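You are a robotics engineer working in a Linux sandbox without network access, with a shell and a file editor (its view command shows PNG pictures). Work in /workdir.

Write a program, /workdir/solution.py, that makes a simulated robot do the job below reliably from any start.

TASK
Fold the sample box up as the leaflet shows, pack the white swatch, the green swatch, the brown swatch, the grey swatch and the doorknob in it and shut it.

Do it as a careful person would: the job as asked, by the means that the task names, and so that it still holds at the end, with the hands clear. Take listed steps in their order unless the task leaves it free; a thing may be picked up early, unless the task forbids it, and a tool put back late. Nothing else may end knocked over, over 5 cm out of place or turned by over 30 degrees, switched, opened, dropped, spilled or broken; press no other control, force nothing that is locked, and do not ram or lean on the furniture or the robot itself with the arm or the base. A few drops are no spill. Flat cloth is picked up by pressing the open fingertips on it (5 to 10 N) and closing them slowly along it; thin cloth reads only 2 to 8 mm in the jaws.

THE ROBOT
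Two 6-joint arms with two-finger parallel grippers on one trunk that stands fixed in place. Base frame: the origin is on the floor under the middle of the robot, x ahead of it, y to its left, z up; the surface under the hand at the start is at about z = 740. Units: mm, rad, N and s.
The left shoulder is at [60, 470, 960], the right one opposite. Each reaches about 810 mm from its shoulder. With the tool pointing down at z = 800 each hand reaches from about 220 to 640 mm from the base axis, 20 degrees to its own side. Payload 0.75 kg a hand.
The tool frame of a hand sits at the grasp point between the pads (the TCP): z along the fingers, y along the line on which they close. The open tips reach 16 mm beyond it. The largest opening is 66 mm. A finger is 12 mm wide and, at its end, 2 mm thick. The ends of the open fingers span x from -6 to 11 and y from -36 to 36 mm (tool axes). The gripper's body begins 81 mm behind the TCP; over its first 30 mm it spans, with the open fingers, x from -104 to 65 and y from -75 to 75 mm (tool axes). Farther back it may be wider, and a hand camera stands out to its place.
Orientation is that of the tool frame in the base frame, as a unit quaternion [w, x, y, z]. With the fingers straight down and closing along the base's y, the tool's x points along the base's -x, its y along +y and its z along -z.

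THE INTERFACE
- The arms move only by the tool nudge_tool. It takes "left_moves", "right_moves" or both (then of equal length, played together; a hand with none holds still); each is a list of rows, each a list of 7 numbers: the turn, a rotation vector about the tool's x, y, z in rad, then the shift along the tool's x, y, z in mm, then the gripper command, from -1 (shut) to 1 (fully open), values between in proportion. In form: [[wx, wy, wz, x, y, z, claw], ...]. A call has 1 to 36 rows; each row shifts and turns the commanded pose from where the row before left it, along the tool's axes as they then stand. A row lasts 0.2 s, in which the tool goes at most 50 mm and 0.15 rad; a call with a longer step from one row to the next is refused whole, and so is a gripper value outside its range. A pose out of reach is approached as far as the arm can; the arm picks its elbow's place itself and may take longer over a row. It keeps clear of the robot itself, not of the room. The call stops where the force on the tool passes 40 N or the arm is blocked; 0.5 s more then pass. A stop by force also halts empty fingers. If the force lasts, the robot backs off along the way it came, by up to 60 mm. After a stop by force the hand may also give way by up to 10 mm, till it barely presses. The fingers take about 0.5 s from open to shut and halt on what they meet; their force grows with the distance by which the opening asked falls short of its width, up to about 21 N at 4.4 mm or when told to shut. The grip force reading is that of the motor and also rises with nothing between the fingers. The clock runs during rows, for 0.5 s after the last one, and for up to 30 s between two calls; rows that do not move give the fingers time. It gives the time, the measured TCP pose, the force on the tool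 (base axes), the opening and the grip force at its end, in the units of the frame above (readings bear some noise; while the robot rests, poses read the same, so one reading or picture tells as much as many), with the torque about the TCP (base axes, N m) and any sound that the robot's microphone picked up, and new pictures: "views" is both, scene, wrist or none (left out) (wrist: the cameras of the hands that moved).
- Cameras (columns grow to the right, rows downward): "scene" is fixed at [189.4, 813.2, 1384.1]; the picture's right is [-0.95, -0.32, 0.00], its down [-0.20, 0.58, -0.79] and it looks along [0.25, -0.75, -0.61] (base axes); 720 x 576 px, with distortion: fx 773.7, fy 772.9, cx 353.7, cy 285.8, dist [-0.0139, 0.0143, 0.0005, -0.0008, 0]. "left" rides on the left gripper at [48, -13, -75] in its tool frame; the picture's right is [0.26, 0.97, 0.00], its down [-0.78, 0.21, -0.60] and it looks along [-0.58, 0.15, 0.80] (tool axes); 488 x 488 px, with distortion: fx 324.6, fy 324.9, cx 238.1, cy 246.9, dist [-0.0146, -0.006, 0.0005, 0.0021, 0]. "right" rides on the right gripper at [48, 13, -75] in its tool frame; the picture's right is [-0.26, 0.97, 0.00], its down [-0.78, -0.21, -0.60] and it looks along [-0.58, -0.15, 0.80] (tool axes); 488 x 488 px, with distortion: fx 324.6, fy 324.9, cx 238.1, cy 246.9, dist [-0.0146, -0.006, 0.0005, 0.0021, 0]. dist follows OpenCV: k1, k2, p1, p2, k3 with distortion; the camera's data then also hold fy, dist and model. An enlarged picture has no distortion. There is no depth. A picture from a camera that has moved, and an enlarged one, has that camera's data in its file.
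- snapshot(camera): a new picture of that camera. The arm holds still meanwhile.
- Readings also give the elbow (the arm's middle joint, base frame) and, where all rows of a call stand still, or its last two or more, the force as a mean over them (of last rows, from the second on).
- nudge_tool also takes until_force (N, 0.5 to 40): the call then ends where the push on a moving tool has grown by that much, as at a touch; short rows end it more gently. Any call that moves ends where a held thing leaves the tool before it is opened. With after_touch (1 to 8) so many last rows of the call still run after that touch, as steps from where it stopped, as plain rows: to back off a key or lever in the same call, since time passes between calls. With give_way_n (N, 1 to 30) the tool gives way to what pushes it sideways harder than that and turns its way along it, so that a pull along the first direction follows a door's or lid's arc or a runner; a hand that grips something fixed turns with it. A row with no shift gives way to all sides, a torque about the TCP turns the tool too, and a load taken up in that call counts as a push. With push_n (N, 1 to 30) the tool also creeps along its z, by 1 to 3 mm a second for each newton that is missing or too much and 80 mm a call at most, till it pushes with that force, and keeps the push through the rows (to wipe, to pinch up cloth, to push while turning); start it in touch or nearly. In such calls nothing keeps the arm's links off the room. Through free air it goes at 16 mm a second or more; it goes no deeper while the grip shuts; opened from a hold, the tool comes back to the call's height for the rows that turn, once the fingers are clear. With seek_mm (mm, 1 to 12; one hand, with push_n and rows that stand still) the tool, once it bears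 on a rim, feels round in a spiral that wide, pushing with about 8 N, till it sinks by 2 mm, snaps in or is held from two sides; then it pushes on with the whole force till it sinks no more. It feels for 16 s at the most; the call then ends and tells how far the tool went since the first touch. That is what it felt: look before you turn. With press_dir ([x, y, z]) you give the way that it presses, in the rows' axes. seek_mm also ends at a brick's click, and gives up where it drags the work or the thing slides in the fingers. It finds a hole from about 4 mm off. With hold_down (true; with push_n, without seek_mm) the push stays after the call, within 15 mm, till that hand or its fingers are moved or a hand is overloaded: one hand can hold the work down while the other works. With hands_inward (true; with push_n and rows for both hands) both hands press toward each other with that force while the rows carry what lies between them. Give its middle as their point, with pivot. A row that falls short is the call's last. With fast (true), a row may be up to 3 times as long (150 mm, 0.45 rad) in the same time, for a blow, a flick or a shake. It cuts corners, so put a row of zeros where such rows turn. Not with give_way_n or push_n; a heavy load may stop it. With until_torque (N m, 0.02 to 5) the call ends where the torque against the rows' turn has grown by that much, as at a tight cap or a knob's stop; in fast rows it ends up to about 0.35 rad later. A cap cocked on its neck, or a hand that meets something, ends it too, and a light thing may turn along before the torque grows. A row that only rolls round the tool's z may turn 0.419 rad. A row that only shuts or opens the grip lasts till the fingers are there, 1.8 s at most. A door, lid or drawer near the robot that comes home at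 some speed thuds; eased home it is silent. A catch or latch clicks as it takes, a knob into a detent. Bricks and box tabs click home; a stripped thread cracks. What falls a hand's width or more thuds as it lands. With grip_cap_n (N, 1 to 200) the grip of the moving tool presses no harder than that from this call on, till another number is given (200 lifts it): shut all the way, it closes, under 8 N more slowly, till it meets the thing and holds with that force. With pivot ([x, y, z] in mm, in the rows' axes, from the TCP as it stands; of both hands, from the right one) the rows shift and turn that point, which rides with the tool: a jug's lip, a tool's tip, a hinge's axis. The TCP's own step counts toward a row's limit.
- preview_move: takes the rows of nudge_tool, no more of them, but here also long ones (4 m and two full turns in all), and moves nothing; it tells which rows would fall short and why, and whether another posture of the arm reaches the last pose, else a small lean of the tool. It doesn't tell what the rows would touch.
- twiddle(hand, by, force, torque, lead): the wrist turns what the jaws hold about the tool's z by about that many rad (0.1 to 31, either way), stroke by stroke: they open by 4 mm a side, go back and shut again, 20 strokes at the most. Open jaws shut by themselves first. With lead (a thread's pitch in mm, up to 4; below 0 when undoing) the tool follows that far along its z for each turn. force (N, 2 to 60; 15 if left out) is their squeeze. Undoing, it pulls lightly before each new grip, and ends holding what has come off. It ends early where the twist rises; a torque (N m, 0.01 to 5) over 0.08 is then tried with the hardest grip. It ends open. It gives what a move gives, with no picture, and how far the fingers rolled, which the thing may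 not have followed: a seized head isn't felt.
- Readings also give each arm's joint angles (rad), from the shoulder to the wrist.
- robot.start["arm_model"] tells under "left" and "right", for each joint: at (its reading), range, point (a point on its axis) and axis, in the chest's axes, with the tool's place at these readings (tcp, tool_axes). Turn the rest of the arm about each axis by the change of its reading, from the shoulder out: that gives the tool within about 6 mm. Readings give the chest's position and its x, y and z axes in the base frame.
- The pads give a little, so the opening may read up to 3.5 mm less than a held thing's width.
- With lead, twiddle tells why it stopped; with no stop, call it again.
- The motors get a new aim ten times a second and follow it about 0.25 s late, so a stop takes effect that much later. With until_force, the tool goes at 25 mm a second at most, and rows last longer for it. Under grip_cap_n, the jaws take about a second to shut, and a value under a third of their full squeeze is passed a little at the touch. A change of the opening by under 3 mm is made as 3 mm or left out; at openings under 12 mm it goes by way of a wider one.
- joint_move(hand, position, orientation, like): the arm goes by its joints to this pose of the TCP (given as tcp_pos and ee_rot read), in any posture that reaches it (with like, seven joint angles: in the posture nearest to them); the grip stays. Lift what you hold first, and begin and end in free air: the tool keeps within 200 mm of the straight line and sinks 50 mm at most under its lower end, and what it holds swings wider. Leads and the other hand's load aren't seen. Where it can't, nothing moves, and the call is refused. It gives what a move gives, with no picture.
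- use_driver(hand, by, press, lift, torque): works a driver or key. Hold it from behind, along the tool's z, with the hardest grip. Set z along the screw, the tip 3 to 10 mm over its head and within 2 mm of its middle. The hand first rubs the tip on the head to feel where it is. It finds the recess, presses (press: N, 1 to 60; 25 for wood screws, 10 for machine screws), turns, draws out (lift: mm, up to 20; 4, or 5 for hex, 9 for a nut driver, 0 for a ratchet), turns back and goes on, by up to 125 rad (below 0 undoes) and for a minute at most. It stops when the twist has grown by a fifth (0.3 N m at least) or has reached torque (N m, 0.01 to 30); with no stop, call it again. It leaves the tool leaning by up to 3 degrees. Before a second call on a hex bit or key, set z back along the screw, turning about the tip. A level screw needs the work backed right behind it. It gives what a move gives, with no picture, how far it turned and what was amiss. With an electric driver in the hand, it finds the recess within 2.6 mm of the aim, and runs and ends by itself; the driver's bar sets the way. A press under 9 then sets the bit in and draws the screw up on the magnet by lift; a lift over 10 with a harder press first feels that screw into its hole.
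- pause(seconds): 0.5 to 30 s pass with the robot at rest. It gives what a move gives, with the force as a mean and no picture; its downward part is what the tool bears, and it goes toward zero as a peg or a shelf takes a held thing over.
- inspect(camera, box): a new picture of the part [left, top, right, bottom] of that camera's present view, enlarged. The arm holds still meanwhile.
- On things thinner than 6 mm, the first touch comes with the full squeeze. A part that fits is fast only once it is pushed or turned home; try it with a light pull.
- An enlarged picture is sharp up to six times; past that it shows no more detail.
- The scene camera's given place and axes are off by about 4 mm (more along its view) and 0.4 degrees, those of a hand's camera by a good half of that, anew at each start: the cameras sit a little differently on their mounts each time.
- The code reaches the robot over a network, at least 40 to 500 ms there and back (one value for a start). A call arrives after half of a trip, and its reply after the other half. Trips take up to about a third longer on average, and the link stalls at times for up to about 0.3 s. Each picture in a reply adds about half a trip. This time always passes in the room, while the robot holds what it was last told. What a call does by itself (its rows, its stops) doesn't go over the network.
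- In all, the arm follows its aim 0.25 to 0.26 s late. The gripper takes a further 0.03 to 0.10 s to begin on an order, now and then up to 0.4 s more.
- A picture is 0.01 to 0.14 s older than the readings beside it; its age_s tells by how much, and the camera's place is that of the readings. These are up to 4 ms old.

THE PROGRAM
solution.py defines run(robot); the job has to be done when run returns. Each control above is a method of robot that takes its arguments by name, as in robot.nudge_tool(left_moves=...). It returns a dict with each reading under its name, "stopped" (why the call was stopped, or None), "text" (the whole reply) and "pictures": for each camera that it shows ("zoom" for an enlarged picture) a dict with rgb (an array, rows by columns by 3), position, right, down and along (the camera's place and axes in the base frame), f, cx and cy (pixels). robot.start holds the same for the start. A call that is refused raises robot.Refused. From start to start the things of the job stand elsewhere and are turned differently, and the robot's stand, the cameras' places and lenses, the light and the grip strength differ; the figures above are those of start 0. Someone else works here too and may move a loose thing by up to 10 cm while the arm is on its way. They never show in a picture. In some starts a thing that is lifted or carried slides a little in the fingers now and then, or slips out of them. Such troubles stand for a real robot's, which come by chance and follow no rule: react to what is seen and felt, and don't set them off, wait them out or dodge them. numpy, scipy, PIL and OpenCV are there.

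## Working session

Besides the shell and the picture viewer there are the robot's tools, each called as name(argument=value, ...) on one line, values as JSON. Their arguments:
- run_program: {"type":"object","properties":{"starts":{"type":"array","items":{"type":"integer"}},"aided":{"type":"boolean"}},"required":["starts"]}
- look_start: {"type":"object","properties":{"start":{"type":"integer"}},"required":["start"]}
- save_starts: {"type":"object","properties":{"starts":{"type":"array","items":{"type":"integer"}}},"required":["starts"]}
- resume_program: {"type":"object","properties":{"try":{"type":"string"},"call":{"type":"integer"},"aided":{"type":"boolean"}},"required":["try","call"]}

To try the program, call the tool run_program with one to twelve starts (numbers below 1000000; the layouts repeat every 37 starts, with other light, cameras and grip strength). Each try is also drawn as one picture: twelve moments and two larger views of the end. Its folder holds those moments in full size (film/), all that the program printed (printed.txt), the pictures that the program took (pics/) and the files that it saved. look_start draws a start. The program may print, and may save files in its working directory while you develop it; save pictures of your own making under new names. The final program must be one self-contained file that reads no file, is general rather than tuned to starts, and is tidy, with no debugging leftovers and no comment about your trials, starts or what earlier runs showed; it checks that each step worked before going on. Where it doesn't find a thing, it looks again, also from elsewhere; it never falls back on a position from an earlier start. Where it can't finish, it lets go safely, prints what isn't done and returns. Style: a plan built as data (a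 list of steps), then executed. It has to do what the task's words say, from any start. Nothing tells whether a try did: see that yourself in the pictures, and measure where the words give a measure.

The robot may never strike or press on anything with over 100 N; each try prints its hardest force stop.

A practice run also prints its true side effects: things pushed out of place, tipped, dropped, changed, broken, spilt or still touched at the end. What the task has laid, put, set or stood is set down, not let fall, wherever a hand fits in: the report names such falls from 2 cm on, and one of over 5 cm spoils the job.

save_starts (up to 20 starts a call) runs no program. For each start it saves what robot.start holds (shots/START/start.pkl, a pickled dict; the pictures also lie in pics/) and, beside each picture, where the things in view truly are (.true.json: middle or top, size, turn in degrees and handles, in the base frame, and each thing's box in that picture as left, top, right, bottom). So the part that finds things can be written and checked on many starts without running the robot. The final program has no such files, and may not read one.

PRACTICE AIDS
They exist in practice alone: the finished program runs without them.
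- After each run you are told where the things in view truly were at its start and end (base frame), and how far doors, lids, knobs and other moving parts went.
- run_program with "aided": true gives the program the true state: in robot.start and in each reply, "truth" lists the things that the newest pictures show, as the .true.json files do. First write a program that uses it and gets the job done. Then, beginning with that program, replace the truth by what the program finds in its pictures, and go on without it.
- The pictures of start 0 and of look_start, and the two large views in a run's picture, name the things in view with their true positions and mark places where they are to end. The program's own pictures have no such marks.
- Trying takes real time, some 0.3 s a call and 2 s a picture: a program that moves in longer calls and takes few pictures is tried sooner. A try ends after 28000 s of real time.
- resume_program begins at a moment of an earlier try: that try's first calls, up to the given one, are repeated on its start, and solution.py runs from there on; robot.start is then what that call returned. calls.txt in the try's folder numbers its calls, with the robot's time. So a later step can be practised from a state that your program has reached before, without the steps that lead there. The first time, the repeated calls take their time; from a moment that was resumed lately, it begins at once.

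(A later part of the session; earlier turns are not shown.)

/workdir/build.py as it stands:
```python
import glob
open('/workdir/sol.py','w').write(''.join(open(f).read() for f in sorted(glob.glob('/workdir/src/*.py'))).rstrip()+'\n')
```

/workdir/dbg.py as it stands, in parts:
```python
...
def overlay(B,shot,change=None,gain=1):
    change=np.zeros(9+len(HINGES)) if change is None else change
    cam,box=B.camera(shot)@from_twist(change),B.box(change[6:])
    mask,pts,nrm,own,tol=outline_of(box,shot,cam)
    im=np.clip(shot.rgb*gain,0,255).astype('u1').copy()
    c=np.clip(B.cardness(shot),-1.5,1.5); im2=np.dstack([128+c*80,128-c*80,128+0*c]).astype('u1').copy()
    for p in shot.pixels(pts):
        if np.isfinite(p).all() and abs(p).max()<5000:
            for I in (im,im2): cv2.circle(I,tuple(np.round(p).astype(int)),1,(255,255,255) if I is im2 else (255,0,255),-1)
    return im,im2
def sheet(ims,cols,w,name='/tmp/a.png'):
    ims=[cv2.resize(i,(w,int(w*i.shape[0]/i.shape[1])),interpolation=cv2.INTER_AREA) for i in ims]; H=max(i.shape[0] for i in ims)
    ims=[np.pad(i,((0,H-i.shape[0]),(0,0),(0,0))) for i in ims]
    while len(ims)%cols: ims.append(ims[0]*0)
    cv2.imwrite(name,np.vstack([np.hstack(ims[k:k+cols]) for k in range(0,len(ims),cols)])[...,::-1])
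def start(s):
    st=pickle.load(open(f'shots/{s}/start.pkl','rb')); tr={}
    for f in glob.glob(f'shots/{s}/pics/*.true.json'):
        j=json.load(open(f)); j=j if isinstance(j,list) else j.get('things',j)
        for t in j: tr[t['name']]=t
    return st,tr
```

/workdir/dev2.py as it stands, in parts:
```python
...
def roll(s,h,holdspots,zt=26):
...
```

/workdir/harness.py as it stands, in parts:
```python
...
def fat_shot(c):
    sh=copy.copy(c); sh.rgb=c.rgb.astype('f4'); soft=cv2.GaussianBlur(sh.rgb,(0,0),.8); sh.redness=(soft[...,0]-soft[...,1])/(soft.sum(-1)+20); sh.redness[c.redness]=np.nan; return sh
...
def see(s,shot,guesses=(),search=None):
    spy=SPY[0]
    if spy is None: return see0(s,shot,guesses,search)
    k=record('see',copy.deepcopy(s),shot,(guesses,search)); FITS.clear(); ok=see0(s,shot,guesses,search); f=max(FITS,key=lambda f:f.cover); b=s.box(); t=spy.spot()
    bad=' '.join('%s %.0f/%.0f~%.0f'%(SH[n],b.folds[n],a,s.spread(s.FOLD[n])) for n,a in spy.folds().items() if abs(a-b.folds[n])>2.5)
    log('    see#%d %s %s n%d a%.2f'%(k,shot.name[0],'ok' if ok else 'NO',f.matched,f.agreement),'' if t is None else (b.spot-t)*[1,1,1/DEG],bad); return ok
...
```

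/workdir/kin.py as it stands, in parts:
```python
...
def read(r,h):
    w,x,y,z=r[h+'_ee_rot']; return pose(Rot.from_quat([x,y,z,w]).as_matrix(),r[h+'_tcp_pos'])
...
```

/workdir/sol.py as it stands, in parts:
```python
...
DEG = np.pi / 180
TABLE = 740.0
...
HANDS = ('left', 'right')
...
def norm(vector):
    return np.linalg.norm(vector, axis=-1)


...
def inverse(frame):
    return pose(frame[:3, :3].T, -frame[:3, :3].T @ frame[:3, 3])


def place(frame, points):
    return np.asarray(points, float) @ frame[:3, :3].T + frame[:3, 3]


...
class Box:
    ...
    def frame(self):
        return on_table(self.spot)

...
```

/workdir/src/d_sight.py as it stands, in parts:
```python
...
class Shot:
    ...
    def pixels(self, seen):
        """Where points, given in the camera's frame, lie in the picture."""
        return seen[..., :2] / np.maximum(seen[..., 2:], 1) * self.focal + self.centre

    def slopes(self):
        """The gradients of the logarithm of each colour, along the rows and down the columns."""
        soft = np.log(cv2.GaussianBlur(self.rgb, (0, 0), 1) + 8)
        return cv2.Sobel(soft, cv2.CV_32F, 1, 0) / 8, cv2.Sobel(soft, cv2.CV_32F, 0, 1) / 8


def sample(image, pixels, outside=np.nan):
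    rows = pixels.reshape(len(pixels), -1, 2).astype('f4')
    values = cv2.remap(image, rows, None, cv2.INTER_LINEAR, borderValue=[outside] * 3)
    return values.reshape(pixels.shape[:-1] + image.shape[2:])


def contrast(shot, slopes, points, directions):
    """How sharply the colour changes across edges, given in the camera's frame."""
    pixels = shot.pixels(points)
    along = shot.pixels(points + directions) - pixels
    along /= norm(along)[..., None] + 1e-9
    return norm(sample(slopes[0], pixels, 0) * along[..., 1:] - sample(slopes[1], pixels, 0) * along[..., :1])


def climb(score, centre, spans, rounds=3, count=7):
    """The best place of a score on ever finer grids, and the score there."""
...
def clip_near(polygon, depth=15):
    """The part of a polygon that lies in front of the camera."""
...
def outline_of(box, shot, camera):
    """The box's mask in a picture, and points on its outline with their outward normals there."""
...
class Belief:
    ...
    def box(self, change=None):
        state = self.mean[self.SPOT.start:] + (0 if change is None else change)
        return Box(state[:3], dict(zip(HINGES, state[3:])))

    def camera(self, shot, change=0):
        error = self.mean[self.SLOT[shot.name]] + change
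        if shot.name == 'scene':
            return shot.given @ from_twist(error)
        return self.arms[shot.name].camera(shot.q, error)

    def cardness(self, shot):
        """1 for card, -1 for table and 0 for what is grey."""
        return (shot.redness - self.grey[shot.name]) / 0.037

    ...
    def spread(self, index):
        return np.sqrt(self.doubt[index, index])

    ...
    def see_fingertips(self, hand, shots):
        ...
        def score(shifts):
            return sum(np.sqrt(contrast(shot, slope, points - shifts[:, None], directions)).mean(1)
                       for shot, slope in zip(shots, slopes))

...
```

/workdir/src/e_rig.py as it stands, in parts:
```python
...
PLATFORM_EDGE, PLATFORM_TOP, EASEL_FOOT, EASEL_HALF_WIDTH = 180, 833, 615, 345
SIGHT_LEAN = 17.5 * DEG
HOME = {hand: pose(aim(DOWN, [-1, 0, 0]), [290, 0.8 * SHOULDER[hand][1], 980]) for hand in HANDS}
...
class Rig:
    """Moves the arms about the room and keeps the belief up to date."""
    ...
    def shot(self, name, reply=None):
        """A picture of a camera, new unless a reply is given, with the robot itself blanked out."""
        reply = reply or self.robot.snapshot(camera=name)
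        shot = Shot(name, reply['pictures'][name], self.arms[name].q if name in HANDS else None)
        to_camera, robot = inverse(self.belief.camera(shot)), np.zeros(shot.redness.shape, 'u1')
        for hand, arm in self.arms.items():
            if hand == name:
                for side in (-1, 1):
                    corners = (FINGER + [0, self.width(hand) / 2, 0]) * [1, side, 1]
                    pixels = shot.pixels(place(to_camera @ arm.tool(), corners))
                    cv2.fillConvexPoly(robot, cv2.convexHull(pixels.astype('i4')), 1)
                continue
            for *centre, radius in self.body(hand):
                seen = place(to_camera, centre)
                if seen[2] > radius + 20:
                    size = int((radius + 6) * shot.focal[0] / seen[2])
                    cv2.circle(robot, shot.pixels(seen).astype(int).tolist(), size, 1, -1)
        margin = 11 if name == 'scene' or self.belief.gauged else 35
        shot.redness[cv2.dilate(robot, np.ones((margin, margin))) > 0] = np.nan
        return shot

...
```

run_program(starts=[18,27,6], aided=true)

```text
start 18: the program ran to its end; ended at 87 s after 45 calls; force stops 0; side effects: none; picture: runs/062_start18/film.png
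truly, at the start (base frame, mm): sample box middle [405.0, 181.0, 741.0], turned -176.0 degrees; white swatch middle [286.0, 532.0, 749.0], turned 45.0 degrees; sample box inside top [405.0, 179.0, 743.0], turned -176.0 degrees; green swatch middle [470.0, 532.0, 749.0], turned -21.0 degrees; brown swatch middle [335.0, 440.0, 749.0], turned 11.0 degrees; grey swatch middle [298.0, -364.0, 749.0], turned -107.0 degrees; doorknob middle [387.0, -272.0, 751.0], turned 79.0 degrees; sample box right lid wing middle [297.0, -59.0, 741.0], turned to 0.0 degrees (shut 90.0, open 0.0); sample box right back ear middle [280.0, 57.0, 741.0], turned to 0.0 degrees (shut 90.0, open 0.0); sample box lid middle [419.0, -48.0, 741.0], turned to 0.0 degrees (shut 90.0, open 0.0); sample box back wall middle [412.0, 64.0, 741.0], turned to -0.0 degrees (shut 90.0, open 0.0); sample box right side middle [273.0, 173.0, 741.0], turned to 0.0 degrees (shut 90.0, open 0.0); sample box lid flap middle [425.0, -155.0, 741.0], turned to 0.0 degrees (shut 90.0, open 0.0); sample box inner wall middle [394.0, 355.0, 741.0], turned to -0.0 degrees (shut 90.0, open 0.0); sample box wall top middle [396.0, 327.0, 741.0], turned to -0.0 degrees (shut 90.0, open 0.0); sample box front wall middle [398.0, 298.0, 741.0], turned to -0.0 degrees (shut 90.0, open 0.0)
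truly, at the end (base frame, mm): sample box middle [405.0, 181.0, 741.0], turned -176.0 degrees; white swatch middle [286.0, 532.0, 749.0], turned 45.0 degrees; sample box inside top [405.0, 179.0, 743.0], turned -176.0 degrees; green swatch middle [470.0, 532.0, 749.0], turned -21.0 degrees; brown swatch middle [335.0, 440.0, 749.0], turned 11.0 degrees; grey swatch middle [298.0, -364.0, 749.0], turned -107.0 degrees; doorknob middle [387.0, -272.0, 751.0], turned 79.0 degrees; sample box right front ear middle [266.0, 290.0, 741.0], turned to -0.0 degrees (shut 90.0, open 0.0); sample box inner wall middle [394.0, 355.0, 741.0], turned to -0.0 degrees (shut 90.0, open 0.0); sample box wall top middle [396.0, 327.0, 741.0], turned to -0.0 degrees (shut 90.0, open 0.0); sample box front wall middle [398.0, 298.0, 741.0], turned to -0.0 degrees (shut 90.0, open 0.0); sample box right side middle [273.0, 173.0, 741.0], turned to 0.0 degrees (shut 90.0, open 0.0); sample box left front ear middle [529.0, 307.0, 741.0], turned to -0.0 degrees (shut 90.0, open 0.0); sample box lid flap middle [425.0, -155.0, 741.0], turned to 0.0 degrees (shut 90.0, open 0.0); sample box left side middle [537.0, 189.0, 741.0], turned to 0.0 degrees (shut 90.0, open 0.0); sample box right lid wing middle [297.0, -59.0, 741.0], turned to 0.0 degrees (shut 90.0, open 0.0)
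truly, parts that move: sample box right lid wing turns from 90 (shut) to 0 (open) degrees: 0 at the start, 0 to 0 on the way, 0 at the end; sample box right back ear turns from 90 (shut) to 0 (open) degrees: 0 at the start, 0 to 0 on the way, 0 at the end; sample box lid turns from 90 (shut) to 0 (open) degrees: 0 at the start, 0 to 0 on the way, 0 at the end; sample box back wall turns from 90 (shut) to 0 (open) degrees: -0 at the start, -0 to -0 on the way, -0 at the end; sample box right side turns from 90 (shut) to 0 (open) degrees: 0 at the start, 0 to 0 on the way, 0 at the end; sample box lid flap turns from 90 (shut) to 0 (open) degrees: 0 at the start, 0 to 0 on the way, 0 at the end; sample box inner wall turns from 90 (shut) to 0 (open) degrees: -0 at the start, -0 to -0 on the way, -0 at the end; sample box wall top turns from 90 (shut) to 0 (open) degrees: -0 at the start, -0 to -0 on the way, -0 at the end
clock 86.8 real 74 11:07:05

start 27: the program ran to its end; ended at 97 s after 46 calls; force stops 0; side effects: none; picture: runs/062_start27/film.png
truly, at the start (base frame, mm): sample box middle [382.0, 25.0, 741.0], turned 143.0 degrees; white swatch middle [284.0, 307.0, 749.0], turned 26.0 degrees; sample box inside top [381.0, 24.0, 743.0], turned 143.0 degrees; green swatch middle [305.0, 424.0, 749.0], turned 96.0 degrees; brown swatch middle [516.0, 312.0, 749.0], turned 167.0 degrees; grey swatch middle [359.0, -369.0, 749.0], turned 167.0 degrees; doorknob middle [324.0, -442.0, 751.0], turned 27.0 degrees; sample box back wall middle [312.0, -69.0, 741.0], turned to -0.0 degrees (shut 90.0, open 0.0); sample box lid middle [245.0, -159.0, 741.0], turned to 0.0 degrees (shut 90.0, open 0.0); sample box left back ear middle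 [419.0, -147.0, 741.0], turned to 0.0 degrees (shut 90.0, open 0.0); sample box left lid wing middle [341.0, -234.0, 741.0], turned to 0.0 degrees (shut 90.0, open 0.0); sample box right front ear middle [347.0, 198.0, 741.0], turned to -0.0 degrees (shut 90.0, open 0.0); sample box inner wall middle [487.0, 165.0, 741.0], turned to -0.0 degrees (shut 90.0, open 0.0); sample box wall top middle [470.0, 142.0, 741.0], turned to -0.0 degrees (shut 90.0, open 0.0); sample box front wall middle [452.0, 119.0, 741.0], turned to -0.0 degrees (shut 90.0, open 0.0); sample box left side middle [488.0, -54.0, 741.0], turned to 0.0 degrees (shut 90.0, open 0.0)
truly, at the end (base frame, mm): sample box middle [382.0, 25.0, 741.0], turned 143.0 degrees; white swatch middle [284.0, 307.0, 749.0], turned 26.0 degrees; sample box inside top [381.0, 24.0, 743.0], turned 143.0 degrees; green swatch middle [305.0, 424.0, 749.0], turned 96.0 degrees; brown swatch middle [516.0, 312.0, 749.0], turned 167.0 degrees; grey swatch middle [359.0, -369.0, 749.0], turned 167.0 degrees; doorknob middle [324.0, -442.0, 751.0], turned 27.0 degrees; sample box left lid wing middle [341.0, -234.0, 741.0], turned to 0.0 degrees (shut 90.0, open 0.0); sample box lid flap middle [181.0, -245.0, 741.0], turned to 0.0 degrees (shut 90.0, open 0.0); sample box right front ear middle [347.0, 198.0, 741.0], turned to -0.0 degrees (shut 90.0, open 0.0); sample box lid middle [245.0, -159.0, 741.0], turned to 0.0 degrees (shut 90.0, open 0.0); sample box left back ear middle [419.0, -147.0, 741.0], turned to 0.0 degrees (shut 90.0, open 0.0); sample box right side middle [276.0, 104.0, 741.0], turned to 0.0 degrees (shut 90.0, open 0.0); sample box inner wall middle [487.0, 165.0, 741.0], turned to -0.0 degrees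 (shut 90.0, open 0.0); sample box wall top middle [470.0, 142.0, 741.0], turned to -0.0 degrees (shut 90.0, open 0.0); sample box front wall middle [452.0, 119.0, 741.0], turned to -0.0 degrees (shut 90.0, open 0.0)
truly, parts that move: sample box back wall turns from 90 (shut) to 0 (open) degrees: -0 at the start, -0 to -0 on the way, -0 at the end; sample box lid turns from 90 (shut) to 0 (open) degrees: 0 at the start, 0 to 0 on the way, 0 at the end; sample box left back ear turns from 90 (shut) to 0 (open) degrees: 0 at the start, 0 to 0 on the way, 0 at the end; sample box left lid wing turns from 90 (shut) to 0 (open) degrees: 0 at the start, 0 to 0 on the way, 0 at the end; sample box right front ear turns from 90 (shut) to 0 (open) degrees: -0 at the start, -0 to -0 on the way, -0 at the end; sample box inner wall turns from 90 (shut) to 0 (open) degrees: -0 at the start, -0 to -0 on the way, -0 at the end; sample box wall top turns from 90 (shut) to 0 (open) degrees: -0 at the start, -0 to -0 on the way, -0 at the end; sample box front wall turns from 90 (shut) to 0 (open) degrees: -0 at the start, -0 to -0 on the way, -0 at the end
clock 96.6 real 83 11:07:13

start 6: the program ran to its end; ended at 77 s after 45 calls; force stops 0; side effects: none; picture: runs/062_start6/film.png
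truly, at the start (base frame, mm): sample box middle [460.0, 70.0, 741.0], turned 175.0 degrees; white swatch middle [372.0, 385.0, 749.0], turned 47.0 degrees; sample box inside top [460.0, 69.0, 743.0], turned 175.0 degrees; green swatch middle [583.0, 357.0, 749.0], turned 118.0 degrees; brown swatch middle [616.0, 460.0, 749.0], turned 178.0 degrees; grey swatch middle [594.0, -334.0, 749.0], turned 175.0 degrees; doorknob middle [712.0, -268.0, 751.0], turned 0.0 degrees; sample box right back ear middle [319.0, -34.0, 741.0], turned to 0.0 degrees (shut 90.0, open 0.0); sample box right lid wing middle [319.0, -151.0, 741.0], turned to 0.0 degrees (shut 90.0, open 0.0); sample box back wall middle [450.0, -47.0, 741.0], turned to -0.0 degrees (shut 90.0, open 0.0); sample box lid middle [440.0, -158.0, 741.0], turned to 0.0 degrees (shut 90.0, open 0.0); sample box inner wall middle [476.0, 244.0, 741.0], turned to -0.0 degrees (shut 90.0, open 0.0); sample box right side middle [329.0, 82.0, 741.0], turned to 0.0 degrees (shut 90.0, open 0.0); sample box wall top middle [473.0, 216.0, 741.0], turned to -0.0 degrees (shut 90.0, open 0.0); sample box front wall middle [471.0, 187.0, 741.0], turned to -0.0 degrees (shut 90.0, open 0.0); sample box right front ear middle [339.0, 199.0, 741.0], turned to -0.0 degrees (shut 90.0, open 0.0)
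truly, at the end (base frame, mm): sample box middle [460.0, 70.0, 741.0], turned 175.0 degrees; white swatch middle [372.0, 385.0, 749.0], turned 47.0 degrees; sample box inside top [460.0, 69.0, 743.0], turned 175.0 degrees; green swatch middle [583.0, 357.0, 749.0], turned 118.0 degrees; brown swatch middle [616.0, 460.0, 749.0], turned 178.0 degrees; grey swatch middle [594.0, -334.0, 749.0], turned 175.0 degrees; doorknob middle [712.0, -268.0, 751.0], turned 0.0 degrees; sample box lid flap middle [431.0, -265.0, 741.0], turned to 0.0 degrees (shut 90.0, open 0.0); sample box right front ear middle [339.0, 199.0, 741.0], turned to -0.0 degrees (shut 90.0, open 0.0); sample box right lid wing middle [319.0, -151.0, 741.0], turned to 0.0 degrees (shut 90.0, open 0.0); sample box inner wall middle [476.0, 244.0, 741.0], turned to -0.0 degrees (shut 90.0, open 0.0); sample box wall top middle [473.0, 216.0, 741.0], turned to -0.0 degrees (shut 90.0, open 0.0); sample box front wall middle [471.0, 187.0, 741.0], turned to -0.0 degrees (shut 90.0, open 0.0); sample box lid middle [440.0, -158.0, 741.0], turned to 0.0 degrees (shut 90.0, open 0.0); sample box right side middle [329.0, 82.0, 741.0], turned to 0.0 degrees (shut 90.0, open 0.0); sample box left lid wing middle [562.0, -172.0, 741.0], turned to 0.0 degrees (shut 90.0, open 0.0)
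truly, parts that move: sample box right back ear turns from 90 (shut) to 0 (open) degrees: 0 at the start, 0 to 0 on the way, 0 at the end; sample box right lid wing turns from 90 (shut) to 0 (open) degrees: 0 at the start, 0 to 0 on the way, 0 at the end; sample box back wall turns from 90 (shut) to 0 (open) degrees: -0 at the start, -0 to -0 on the way, -0 at the end; sample box lid turns from 90 (shut) to 0 (open) degrees: 0 at the start, 0 to 0 on the way, 0 at the end; sample box inner wall turns from 90 (shut) to 0 (open) degrees: -0 at the start, -0 to -0 on the way, -0 at the end; sample box right side turns from 90 (shut) to 0 (open) degrees: 0 at the start, 0 to 0 on the way, 0 at the end; sample box wall top turns from 90 (shut) to 0 (open) degrees: -0 at the start, -0 to -0 on the way, -0 at the end; sample box front wall turns from 90 (shut) to 0 (open) degrees: -0 at the start, -0 to -0 on the way, -0 at the end
clock 77.3 real 70 11:07:01
```

```bash
cd /workdir; for s in 18 27 6; do cat runs/062_start$s/log.txt; done
```

```text
    see#0 s ok n131 a0.99 [-0.2 -1.1 -0.6] 
    see#1 l ok n79 a0.99 [ 2.2 -4.6 -0.7] 
    see#2 l ok n57 a0.98 [ 0.1 -2.3 -0.7] 
    see#3 l ok n74 a0.99 [ 0.1 -3.1 -0.7] 
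    see#4 l ok n58 a0.98 [-1.8 -4.2 -0.6] 
    see#5 r ok n89 a0.99 [-1.5 -4.1 -0.5] 
    see#6 r ok n66 a0.99 [-2.5 -3.7 -0.6] 
    see#7 r ok n73 a0.99 [-1.8 -3.1 -0.6] 
    see#8 r ok n73 a0.99 [-2.  -3.2 -0.6] 
    see#9 s ok n130 a0.99 [-3.1 -1.1 -0.6] 
    see#10 l ok n79 a0.99 [ 0.2 -3.2 -0.7] 
    see#11 l ok n57 a0.98 [-0.9 -4.2 -0.7] 
    see#12 l ok n74 a0.99 [-0.9 -4.8 -0.6] 
    see#13 l ok n58 a0.98 [-1.9 -4.4 -0.6] 
    see#14 r ok n88 a0.99 [-1.5 -4.1 -0.6] 
    see#15 r ok n66 a0.99 [-2.5 -4.2 -0.6] 
    see#16 r ok n73 a0.99 [-2.1 -3.5 -0.6] 
    see#17 r ok n73 a0.99 [-2.1 -3.5 -0.6] 
gauged 49.2 [array([ 0.1, -0.4,  0.4, -1.6, -0.4,  5.3]), array([-0.4, -0.1,  0.4,  0.2,  0.9,  3.7])]
    see#0 s NO n46 a0.41 [38. 25. 37.] 
    see#1 l ok n65 a0.98 [ 5.8 -8.3  4.7] 
    see#2 l NO n44 a0.96 [ 5.8 -8.3  4.7] 
    see#3 l ok n48 a0.98 [8.1 2.4 1.8] 
    see#4 l ok n53 a0.98 [8.9 3.5 2. ] 
    see#5 r ok n112 a0.96 [ 4.2 -0.2  1.4] 
    see#6 r NO n55 a0.64 [ 4.2 -0.2  1.4] 
    see#7 r ok n115 a0.99 [ 1.3 -0.4  0.6] 
    see#8 r ok n101 a0.84 [ 1.3 -0.3  0.6] 
    see#9 s NO n58 a0.50 [ 1.3 -0.3  0.6] 
    see#10 l ok n65 a0.98 [ 0.2 -2.4  0.6] 
    see#11 l ok n44 a0.98 [ 1.1 -1.4  0.9] 
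    see#12 l ok n51 a0.98 [ 1.5 -4.5  0.2] 
    see#13 l ok n53 a0.98 [ 0.3 -3.9  0.1] 
    see#14 r ok n108 a0.96 [ 3.5 -1.7  0.5] 
    see#15 r NO n54 a0.79 [ 3.5 -1.7  0.5] 
    see#16 r ok n114 a0.99 [ 3.1 -1.7  0.5] 
    see#17 r ok n101 a0.86 [ 3.5 -1.5  0.6] 
gauged 56.1 [array([ 1. , -0. ,  0. , -2.3, -0.6,  3.7]), array([ 0.5,  0.5, -0.3, -2.6, -0.4,  0.6])]
    see#0 s ok n190 a0.99 [-4.2  0.9 -0.1] 
    see#1 l ok n64 a0.98 [-3.4  1.4 -0.1] 
    see#2 l ok n53 a0.98 [-3.6 -0.7 -0.1] 
    see#3 l ok n65 a0.98 [-0.9 -0.5 -0.2] 
    see#4 l ok n57 a0.98 [-1.8 -0.3 -0.2] 
    see#5 r ok n98 a0.99 [-1.   0.1 -0.1] 
    see#6 r ok n67 a0.99 [-1.7 -0.4 -0.2] 
    see#7 r ok n69 a0.99 [-0.9 -0.4 -0.1] 
    see#8 r ok n77 a0.99 [-0.6 -0.2 -0.1] 
    see#9 s ok n190 a0.99 [ 0.3  2.  -0.1] 
    see#10 l ok n64 a0.98 [ 0.6  1.6 -0.1] 
    see#11 l ok n53 a0.98 [ 0.3  1.  -0.1] 
    see#12 l ok n65 a0.98 [ 0.9  0.6 -0.1] 
    see#13 l ok n57 a0.98 [ 0.4  0.2 -0.1] 
    see#14 r ok n98 a0.99 [ 0.4  0.3 -0.1] 
    see#15 r ok n67 a0.99 [-0.4 -0.2 -0.1] 
    see#16 r ok n70 a0.99 [ 0.5 -0.  -0.1] 
    see#17 r ok n76 a0.99 [ 0.5 -0.1 -0.1] 
gauged 45.5 [array([-0.8,  0.3, -0.2,  2.4, -0.1,  1. ]), array([ 0.8,  0.5, -0.6, -2.2,  0.4, -1.7])]
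```

```bash
cd /workdir && cat >> dbg.py <<'E'
from harness import fat_shot
def load(run,k):
    d=pickle.load(open(glob.glob(f'runs/{run}*/rec/%03d.pkl'%k)[0],'rb')); d['shot']=fat_shot(d['shot']); return d
def refit(d):
    B=d['belief']; ok=B.see(d['shot'],*d['extra']) if d['kind']=='see' else None; return ok
def show(run,ks,cols=6,w=330,both=True):
    out=[]
    for k in ks:
        d=load(run,k); ok=refit(d); a,b=overlay(d['belief'],d['shot']); cv2.putText(a,f'{k} {ok}',(5,25),0,.9,(255,255,0),2); out+=[a,b] if both else [a]
    sheet(out,cols,w)
E
sed -i 's/c=np.clip(B.cardness(shot),-1.5,1.5);/c=np.nan_to_num(np.clip(B.cardness(shot),-1.5,1.5));/' dbg.py; python3 -c "
from dbg import *
show('062_start27',[9,10,11,14,15,17,18,19,20,21,22,23])"
```

```text
(no output)
```

View /tmp/a.png

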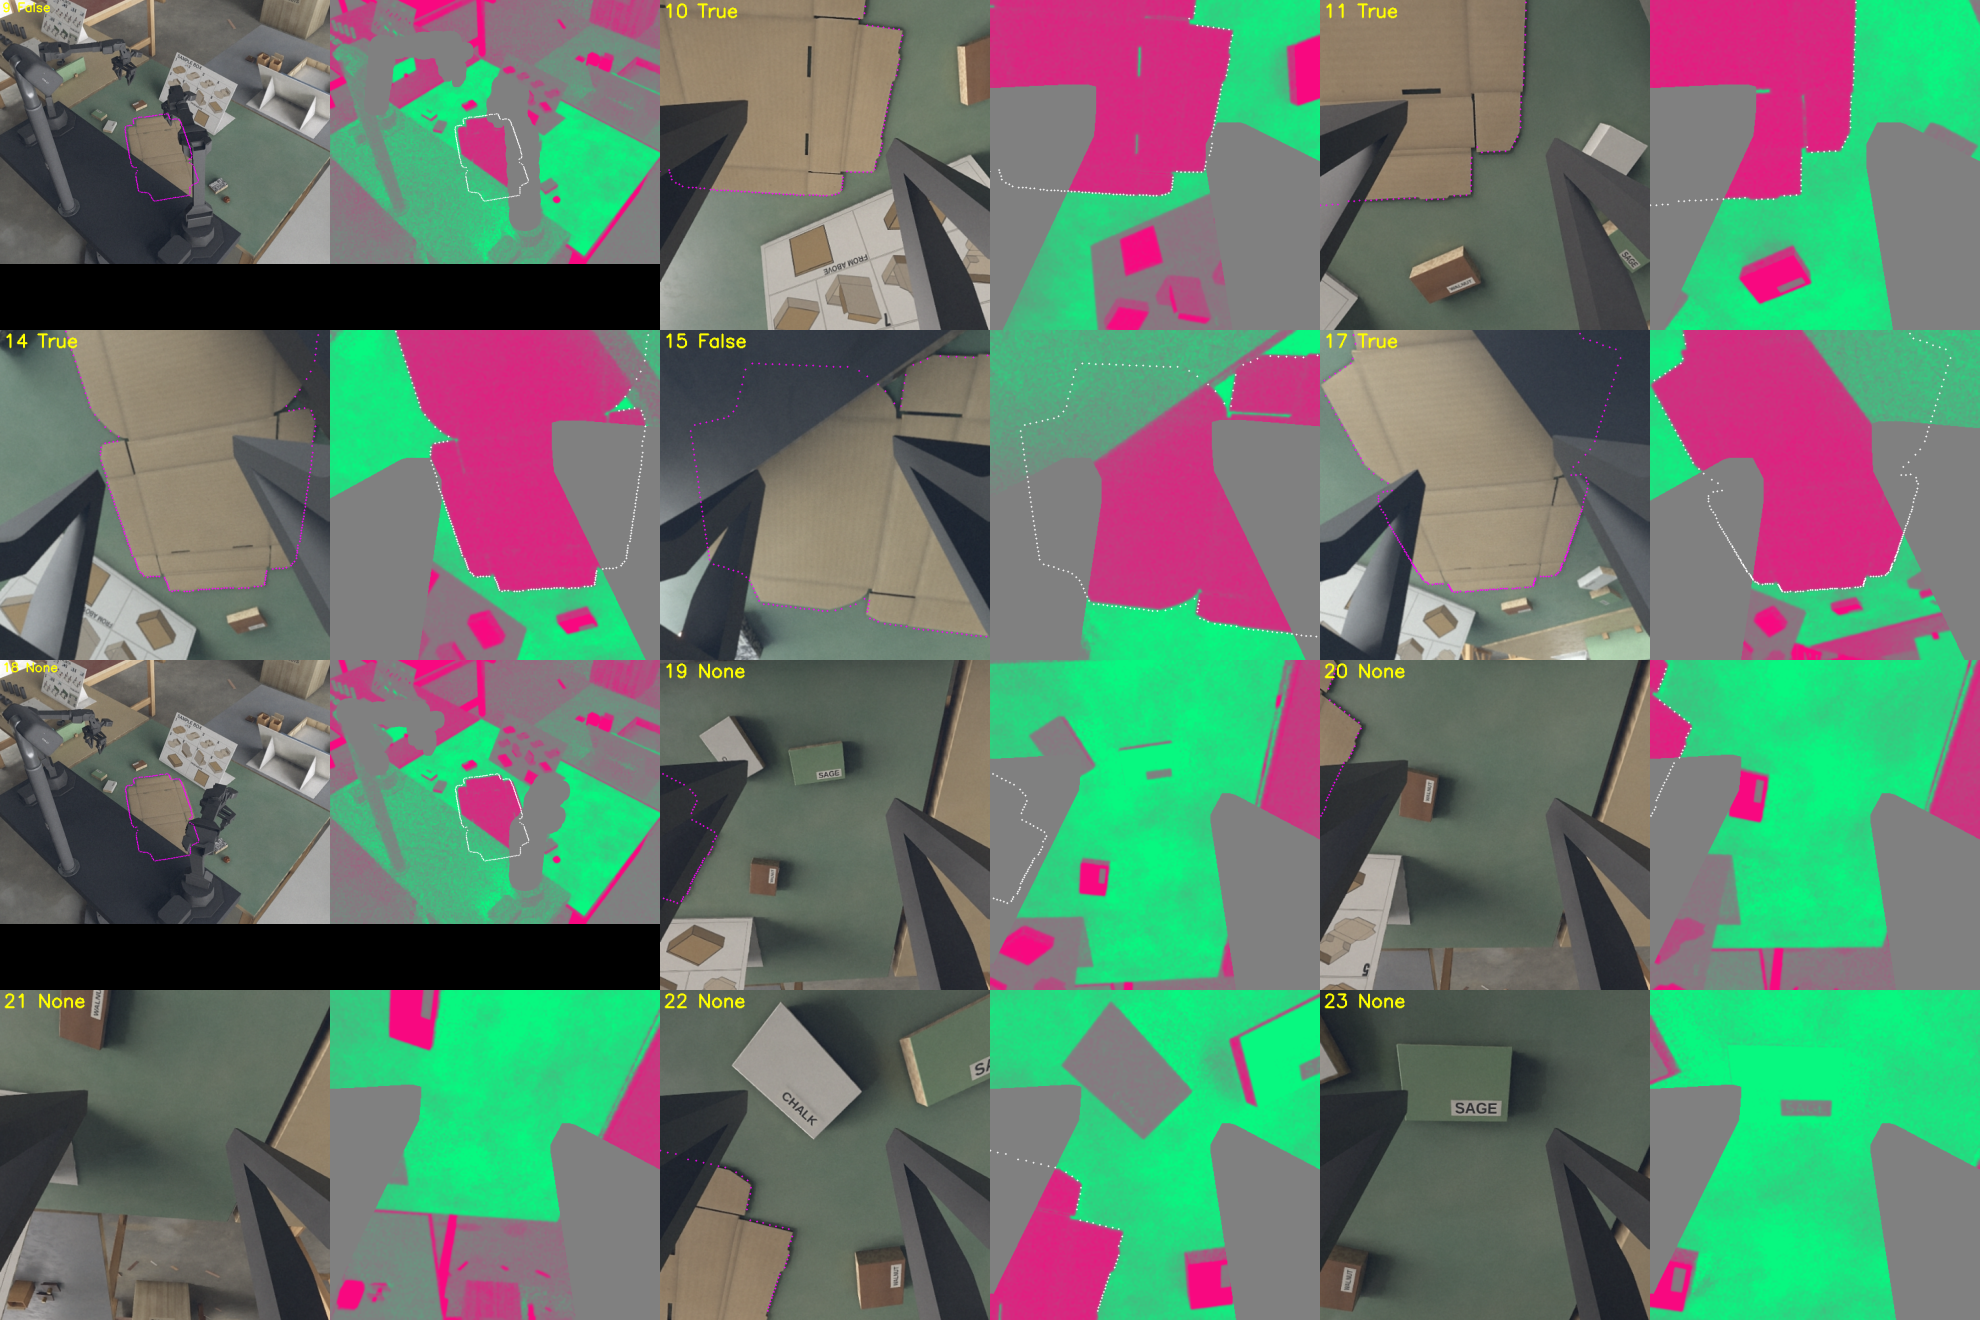

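```bash
cd /workdir && python3 - <<'E'
s=open('/workdir/src/e_rig.py').read()
s=s.replace("""        margin = 11 if""","""        slab = clip_near(place(to_camera, PLATFORM))
        if len(slab):
            cv2.fillConvexPoly(robot, shot.pixels(slab).astype('i4'), 1)
        margin = 11 if""")
s=s.replace("SIGHT_LEAN =","PLATFORM = np.array([(x, y, PLATFORM_TOP) for x, y in ((-200, -620), (184, -620), (184, 620), (-200, 620))])\nSIGHT_LEAN =")
open('/workdir/src/e_rig.py','w').write(s)
s=open('/workdir/src/d_sight.py').read()
s=s.replace('''        """The gradients of the logarithm of each colour, along the rows and down the columns."""
        soft = np.log(cv2.GaussianBlur(self.rgb, (0, 0), 1) + 8)
''','''        """The gradients, to the right and downward, of the colours' logarithms with their hue stressed."""
        soft = np.log(cv2.GaussianBlur(self.rgb, (0, 0), blur) + 8)
        soft = 3 * soft - 2 * soft.mean(2, keepdims=True)
''').replace("def slopes(self):","def slopes(self, blur=1.0):")
s=s.replace("return norm(sample(slopes[0], pixels, 0) * along[..., 1:] - sample(slopes[1], pixels, 0) * along[..., :1])","return sample(slopes[0], pixels, 0) * along[..., 1:] - sample(slopes[1], pixels, 0) * along[..., :1]")
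s=s.replace('"""How sharply the colour changes across edges','"""How each colour changes across edges')
s=s.replace("np.sqrt(contrast(shot, slope, points - shifts[:, None], directions)).mean(1)","np.sqrt(norm(contrast(shot, slope, points - shifts[:, None], directions))).mean(1)")
open('/workdir/src/d_sight.py','w').write(s)
E
cat > src/d_things.py <<'E'


# ---------------------------------------------------------------------------- seeing the things

KNOB = 'doorknob'
THINGS = ('white swatch', 'green swatch', 'brown swatch', 'grey swatch', KNOB)
SWATCH_SIZE, KNOB_RADIUS, KNOB_WAIST = np.array([75.0, 50, 18]), 16.0, 7.0
Thing = namedtuple('Thing', 'name spot score')


def ring(radius, count):
    turns = np.arange(count) * 2 * np.pi / count
    return np.c_[np.cos(turns), np.sin(turns), np.zeros(count)] * radius


def rim(corners, count):
    """Points along each side of a polygon, as (side, point, xyz)."""
    parts = np.linspace(0.12, 0.88, count)[:, None]
    return np.array([a + (b - a) * parts for a, b in zip(corners, np.roll(corners, -1, 0))])


SWATCH_TOP = np.array([(1, 1, 2), (-1, 1, 2), (-1, -1, 2), (1, -1, 2)]) * SWATCH_SIZE / 2
SWATCH_RIM = rim(SWATCH_TOP, 8)
KNOB_RIM = ring(KNOB_RADIUS, 24).reshape(6, 4, 3) + [0, 0, KNOB_WAIST]


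class Tabletop:
    """What one picture shows of the surface at a height, and of the things that lie on it."""

    def __init__(self, belief, shot, level=TABLE):
        self.shot, self.level, self.to_camera = shot, level, inverse(belief.camera(shot))
        self.cardness, self.slopes = belief.cardness(shot), {blur: shot.slopes(blur) for blur in (0.9, 2.2)}
        self.card = outline_of(belief.box(), shot, belief.camera(shot))[0].astype('f4')

    def seen(self, spots, points):
        """The points of a shape, laid at each of some spots (x, y, yaw), in the camera's frame."""
        turned = (points[..., 0] + 1j * points[..., 1]).ravel() * np.exp(1j * spots[:, 2:])
        heights = np.broadcast_to(points[..., 2].ravel() + self.level, turned.shape)
        world = np.dstack([turned.real + spots[:, :1], turned.imag + spots[:, 1:2], heights])
        return place(self.to_camera, world)

    def under(self, image, spots, points):
        return sample(image, self.shot.pixels(self.seen(spots, points)))

    def sharpness(self, spots, shape, blur):
        """How clearly all sides of a shape stand out at each spot."""
        points = self.seen(spots, shape)
        ahead = self.seen(spots, shape + np.gradient(shape, axis=1) / 10)
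        sides = contrast(self.shot, self.slopes[blur], points, ahead - points).reshape(len(spots), *shape.shape)
        return np.exp(np.log(np.minimum(norm(sides.mean(2)) * blur, 0.25) + 1e-3).mean(1))

    def outline(self, seeds, shape):
        """The spot near some seeds at which a shape stands out best, and how well."""
        turns = np.arange(0, np.pi, 9 * DEG) if shape is SWATCH_RIM else [0]
        spots = np.array([(x, y, turn) for x, y in seeds[:, :2] for turn in turns])
        rough = spots[np.argsort(self.sharpness(spots, shape, 2.2))[-4:]]
        spans = [4, 4, 6 * DEG * (shape is SWATCH_RIM)]
        return max((climb(lambda trial: self.sharpness(trial, shape, 0.9), spot, spans) for spot in rough),
                   key=lambda found: found[1])

    def name_swatch(self, spot):
        top = np.vstack([rim(SWATCH_TOP * [size, size, 1], 8).reshape(-1, 3) for size in (0.2, 0.5, 0.8)])
        hue = np.median(self.under(self.cardness, spot[None], top))
        light = np.log(self.under(self.shot.rgb, spot[None], top).sum(2) + 8)
        around = np.log(np.nanmedian(self.under(self.shot.rgb, spot[None], ring(70, 24)).sum(2)) + 8)
        self.stats = hue, np.median(light) - around, np.median(np.abs(light - np.median(light)))
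        if not -0.7 < hue < 1.2:
            return 'green swatch' if hue < 0 else 'brown swatch' if hue > 0 else None
        return 'grey swatch' if self.stats[2] > 0.04 or self.stats[1] < 0.3 else 'white swatch'

    def things(self, low=(190, -720), high=(760, 720)):
        """The things that lie in full view within these bounds."""
        line = [np.arange(lo, hi, 4.0) for lo, hi in zip(low, high)]
        grid = np.array([(x, y, 0) for x in line[0] for y in line[1]])
        odd = np.where(self.card > 0, np.nan, self.cardness)
        hue = np.vstack([self.under(odd, part, ring(6, 4) + [0, 0, 15]) for part in np.array_split(grid, 4)])
        marks, found = grid[(hue > -0.45).sum(1) >= 3], []
        if len(marks):
            around = self.under(odd, marks, ring(62, 24))
            marks = marks[((around < -0.45).sum(1) >= 8) & ((around > -0.45).sum(1) <= 11)]
        while len(marks):
            cluster = norm(marks - marks[0]) < 45
            near = grid[cdist(grid, marks[cluster][::3]).min(1) < 22]
            marks = marks[~cluster]
            for shape in (SWATCH_RIM, KNOB_RIM):
                spot, score = self.outline(near, shape)
                name = self.name_swatch(spot) if shape is SWATCH_RIM else KNOB
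                inner = self.under(self.cardness, spot[None], shape * [0.6, 0.6, 1])
                outer = self.under(self.cardness, spot[None], shape * [1, 1, 0] + unit_rows(shape * [1, 1, 0]) * 22)
                edge = self.under(self.cardness, spot[None], shape)
                found.append((name, spot, score, np.median(inner), (outer < -0.3).sum() / (np.isfinite(outer).sum() + 1), np.isnan(edge).mean(), self.stats))
        return found


def unit_rows(v):
    return v / norm(v)[..., None]
E
python3 build.py && cat > t11.py <<'E'
from dbg import *
import time,sys
class Fake:
    def __init__(s,st): s.start=st
rows=[]; t=0;n=0
for s in range(40):
    st,tr=start(s); R=Rig(Fake(st)); B=R.belief
    shots=[R.shot(n,st) for n in ('scene',*HANDS)]
    ok=[B.see(sh,search=(160,50) if B.spread(48)>20 else (50,12)) for sh in shots]
    for sh,o in zip(shots,ok):
        if not o: continue
        t0=time.time(); F=Tabletop(B,sh).things(); t+=time.time()-t0; n+=1
        for f in F:
            d={k:norm(np.array(tr[k]['centre'][:2])-f[1][:2]) for k in THINGS if k in tr}; k=min(d,key=d.get)
            rows.append((s,sh.name,k,d[k],*f))
print(t/n); pickle.dump(rows,open('/tmp/rows.pkl','wb'))
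E
time python3 t11.py && python3 - <<'E'
import pickle,numpy as np
np.set_printoptions(precision=2,suppress=True,linewidth=200)
R=pickle.load(open('/tmp/rows.pkl','rb'))
for cam in (('scene',),('left','right')):
  for k in ('white swatch','green swatch','brown swatch','grey swatch','doorknob'):
    G=np.array([[r[6],r[7],r[8],r[9],*r[10]] for r in R if r[1] in cam and r[2]==k and r[3]<14 and (r[4]=='doorknob')==(k=='doorknob') and r[9]<.1])
    if len(G): print(cam[0],k,len(G),'lo',np.nanpercentile(G,3,axis=0),'med',np.nanmedian(G,axis=0),'hi',np.nanpercentile(G,97,axis=0))
  for kn in (0,1):
    B=sorted([r for r in R if r[1] in cam and (r[4]=='doorknob')==kn and (r[3]>14 or (r[2]=='doorknob')!=kn) and r[9]<.1 and r[8]>.6 and (not kn or r[7]>1)],key=lambda r:-r[6])
    for r in B[:7]: print('  false',r[0],r[1],r[2],int(r[3]),r[4],r[5].round(),np.array(r[6:10]))
E
```

```text
1.715825136671675
scene white swatch 77 lo [ 0.13 -0.28  0.71  0.   -0.28  0.34  0.  ] med [0.22 0.03 0.96 0.   0.02 0.46 0.01] hi [0.25 0.26 0.97 0.03 0.26 0.57 0.01]
scene green swatch 21 lo [ 0.08 -1.88  0.92  0.   -1.81  0.05  0.01] med [ 0.15 -1.51  0.97  0.   -1.47  0.08  0.01] hi [ 0.2  -1.13  0.97  0.   -1.12  0.13  0.01]
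scene brown swatch 69 lo [ 0.1   1.7   0.59  0.    1.63 -0.18  0.02] med [ 0.18  2.05  0.94  0.    1.99 -0.13  0.02] hi [ 0.21  2.56  0.97  0.03  2.49 -0.05  0.03]
scene grey swatch 88 lo [ 0.1  -0.12  0.82  0.   -0.1   0.09  0.08] med [0.18 0.07 0.97 0.   0.07 0.16 0.12] hi [0.2  0.33 0.97 0.04 0.34 0.19 0.15]
scene doorknob 29 lo [ 0.19  1.98  0.77  0.   -1.26 -0.81  0.01] med [ 0.24  3.15  0.96  0.   -1.04 -0.13  0.08] hi [ 0.25  3.84  0.96  0.   -0.41  0.08  0.18]
  false 27 scene brown swatch 14 brown swatch [521. 298.   3.] [0.23 2.35 0.85 0.  ]
  false 27 scene brown swatch 14 brown swatch [521. 298.   3.] [0.23 2.35 0.85 0.  ]
  false 27 scene brown swatch 14 brown swatch [521. 298.   3.] [0.23 2.35 0.85 0.  ]
  false 27 scene brown swatch 14 brown swatch [521. 298.   3.] [0.23 2.35 0.85 0.  ]
  false 11 scene brown swatch 14 brown swatch [485. 393.   0.] [0.2  2.34 0.97 0.  ]
  false 11 scene brown swatch 14 brown swatch [485. 393.   0.] [0.2  2.34 0.97 0.  ]
  false 11 scene brown swatch 14 brown swatch [485. 393.   0.] [0.2  2.34 0.97 0.  ]
  false 35 scene doorknob 16 doorknob [ 320. -345.    0.] [0.23 2.26 0.84 0.  ]
  false 35 scene doorknob 15 doorknob [ 321. -346.    0.] [0.22 2.28 0.84 0.  ]
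  false 3 scene brown swatch 31 doorknob [629. 175.   0.] [0.2  1.01 0.76 0.08]
  false 3 scene brown swatch 32 doorknob [629. 175.   0.] [0.2  1.   0.76 0.08]
  false 16 scene brown swatch 31 doorknob [477. 203.   0.] [0.11 1.03 0.64 0.  ]
  false 16 scene brown swatch 31 doorknob [477. 203.   0.] [0.11 1.03 0.64 0.  ]
  false 16 scene brown swatch 31 doorknob [477. 203.   0.] [0.11 1.03 0.64 0.  ]
left white swatch 32 lo [0.08 0.02 0.86 0.   0.02 0.45 0.  ] med [0.2  0.11 0.97 0.   0.12 0.5  0.01] hi [0.24 0.29 0.97 0.09 0.29 0.53 0.01]
left green swatch 13 lo [ 0.1  -1.7   0.93  0.   -1.65  0.06  0.01] med [ 0.14 -1.53  0.97  0.   -1.49  0.09  0.01] hi [ 0.22 -1.11  0.97  0.04 -1.08  0.14  0.02]
left brown swatch 28 lo [ 0.15  1.91  0.7   0.    2.   -0.16  0.02] med [ 0.19  2.41  0.96  0.    2.36 -0.13  0.02] hi [0.24 2.64 0.97 0.   2.57 0.06 0.03]
left grey swatch 7 lo [ 0.15 -0.11  0.96  0.   -0.09  0.14  0.07] med [0.16 0.04 0.96 0.   0.04 0.38 0.07] hi [0.16 0.04 0.97 0.   0.04 0.38 0.09]
left doorknob 7 lo [ 0.18  2.92  0.86  0.   -1.02 -0.19  0.02] med [ 0.2   2.93  0.94  0.   -0.89  0.02  0.03] hi [ 0.21  3.32  0.96  0.   -0.77  0.05  0.17]
  false 3 left green swatch 15 green swatch [272. 292.   2.] [ 0.12 -1.42  0.87  0.  ]
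  false 3 left brown swatch 163 white swatch [642.  43.   2.] [0.11 0.22 0.61 0.  ]
  false 3 left brown swatch 163 white swatch [642.  43.   2.] [0.11 0.22 0.61 0.  ]
  false 3 left brown swatch 163 white swatch [642.  43.   2.] [0.11 0.22 0.61 0.  ]
  false 4 left brown swatch 320 white swatch [729. 149.   2.] [0.09 0.23 0.64 0.  ]
  false 4 left brown swatch 320 white swatch [729. 149.   2.] [0.09 0.23 0.64 0.  ]
  false 4 left brown swatch 320 white swatch [729. 149.   2.] [0.09 0.23 0.64 0.  ]
  false 36 left brown swatch 30 doorknob [596. 333.   0.] [0.11 2.36 0.72 0.  ]
real	3m14.936s
user	3m13.490s
sys	0m3.864s
```

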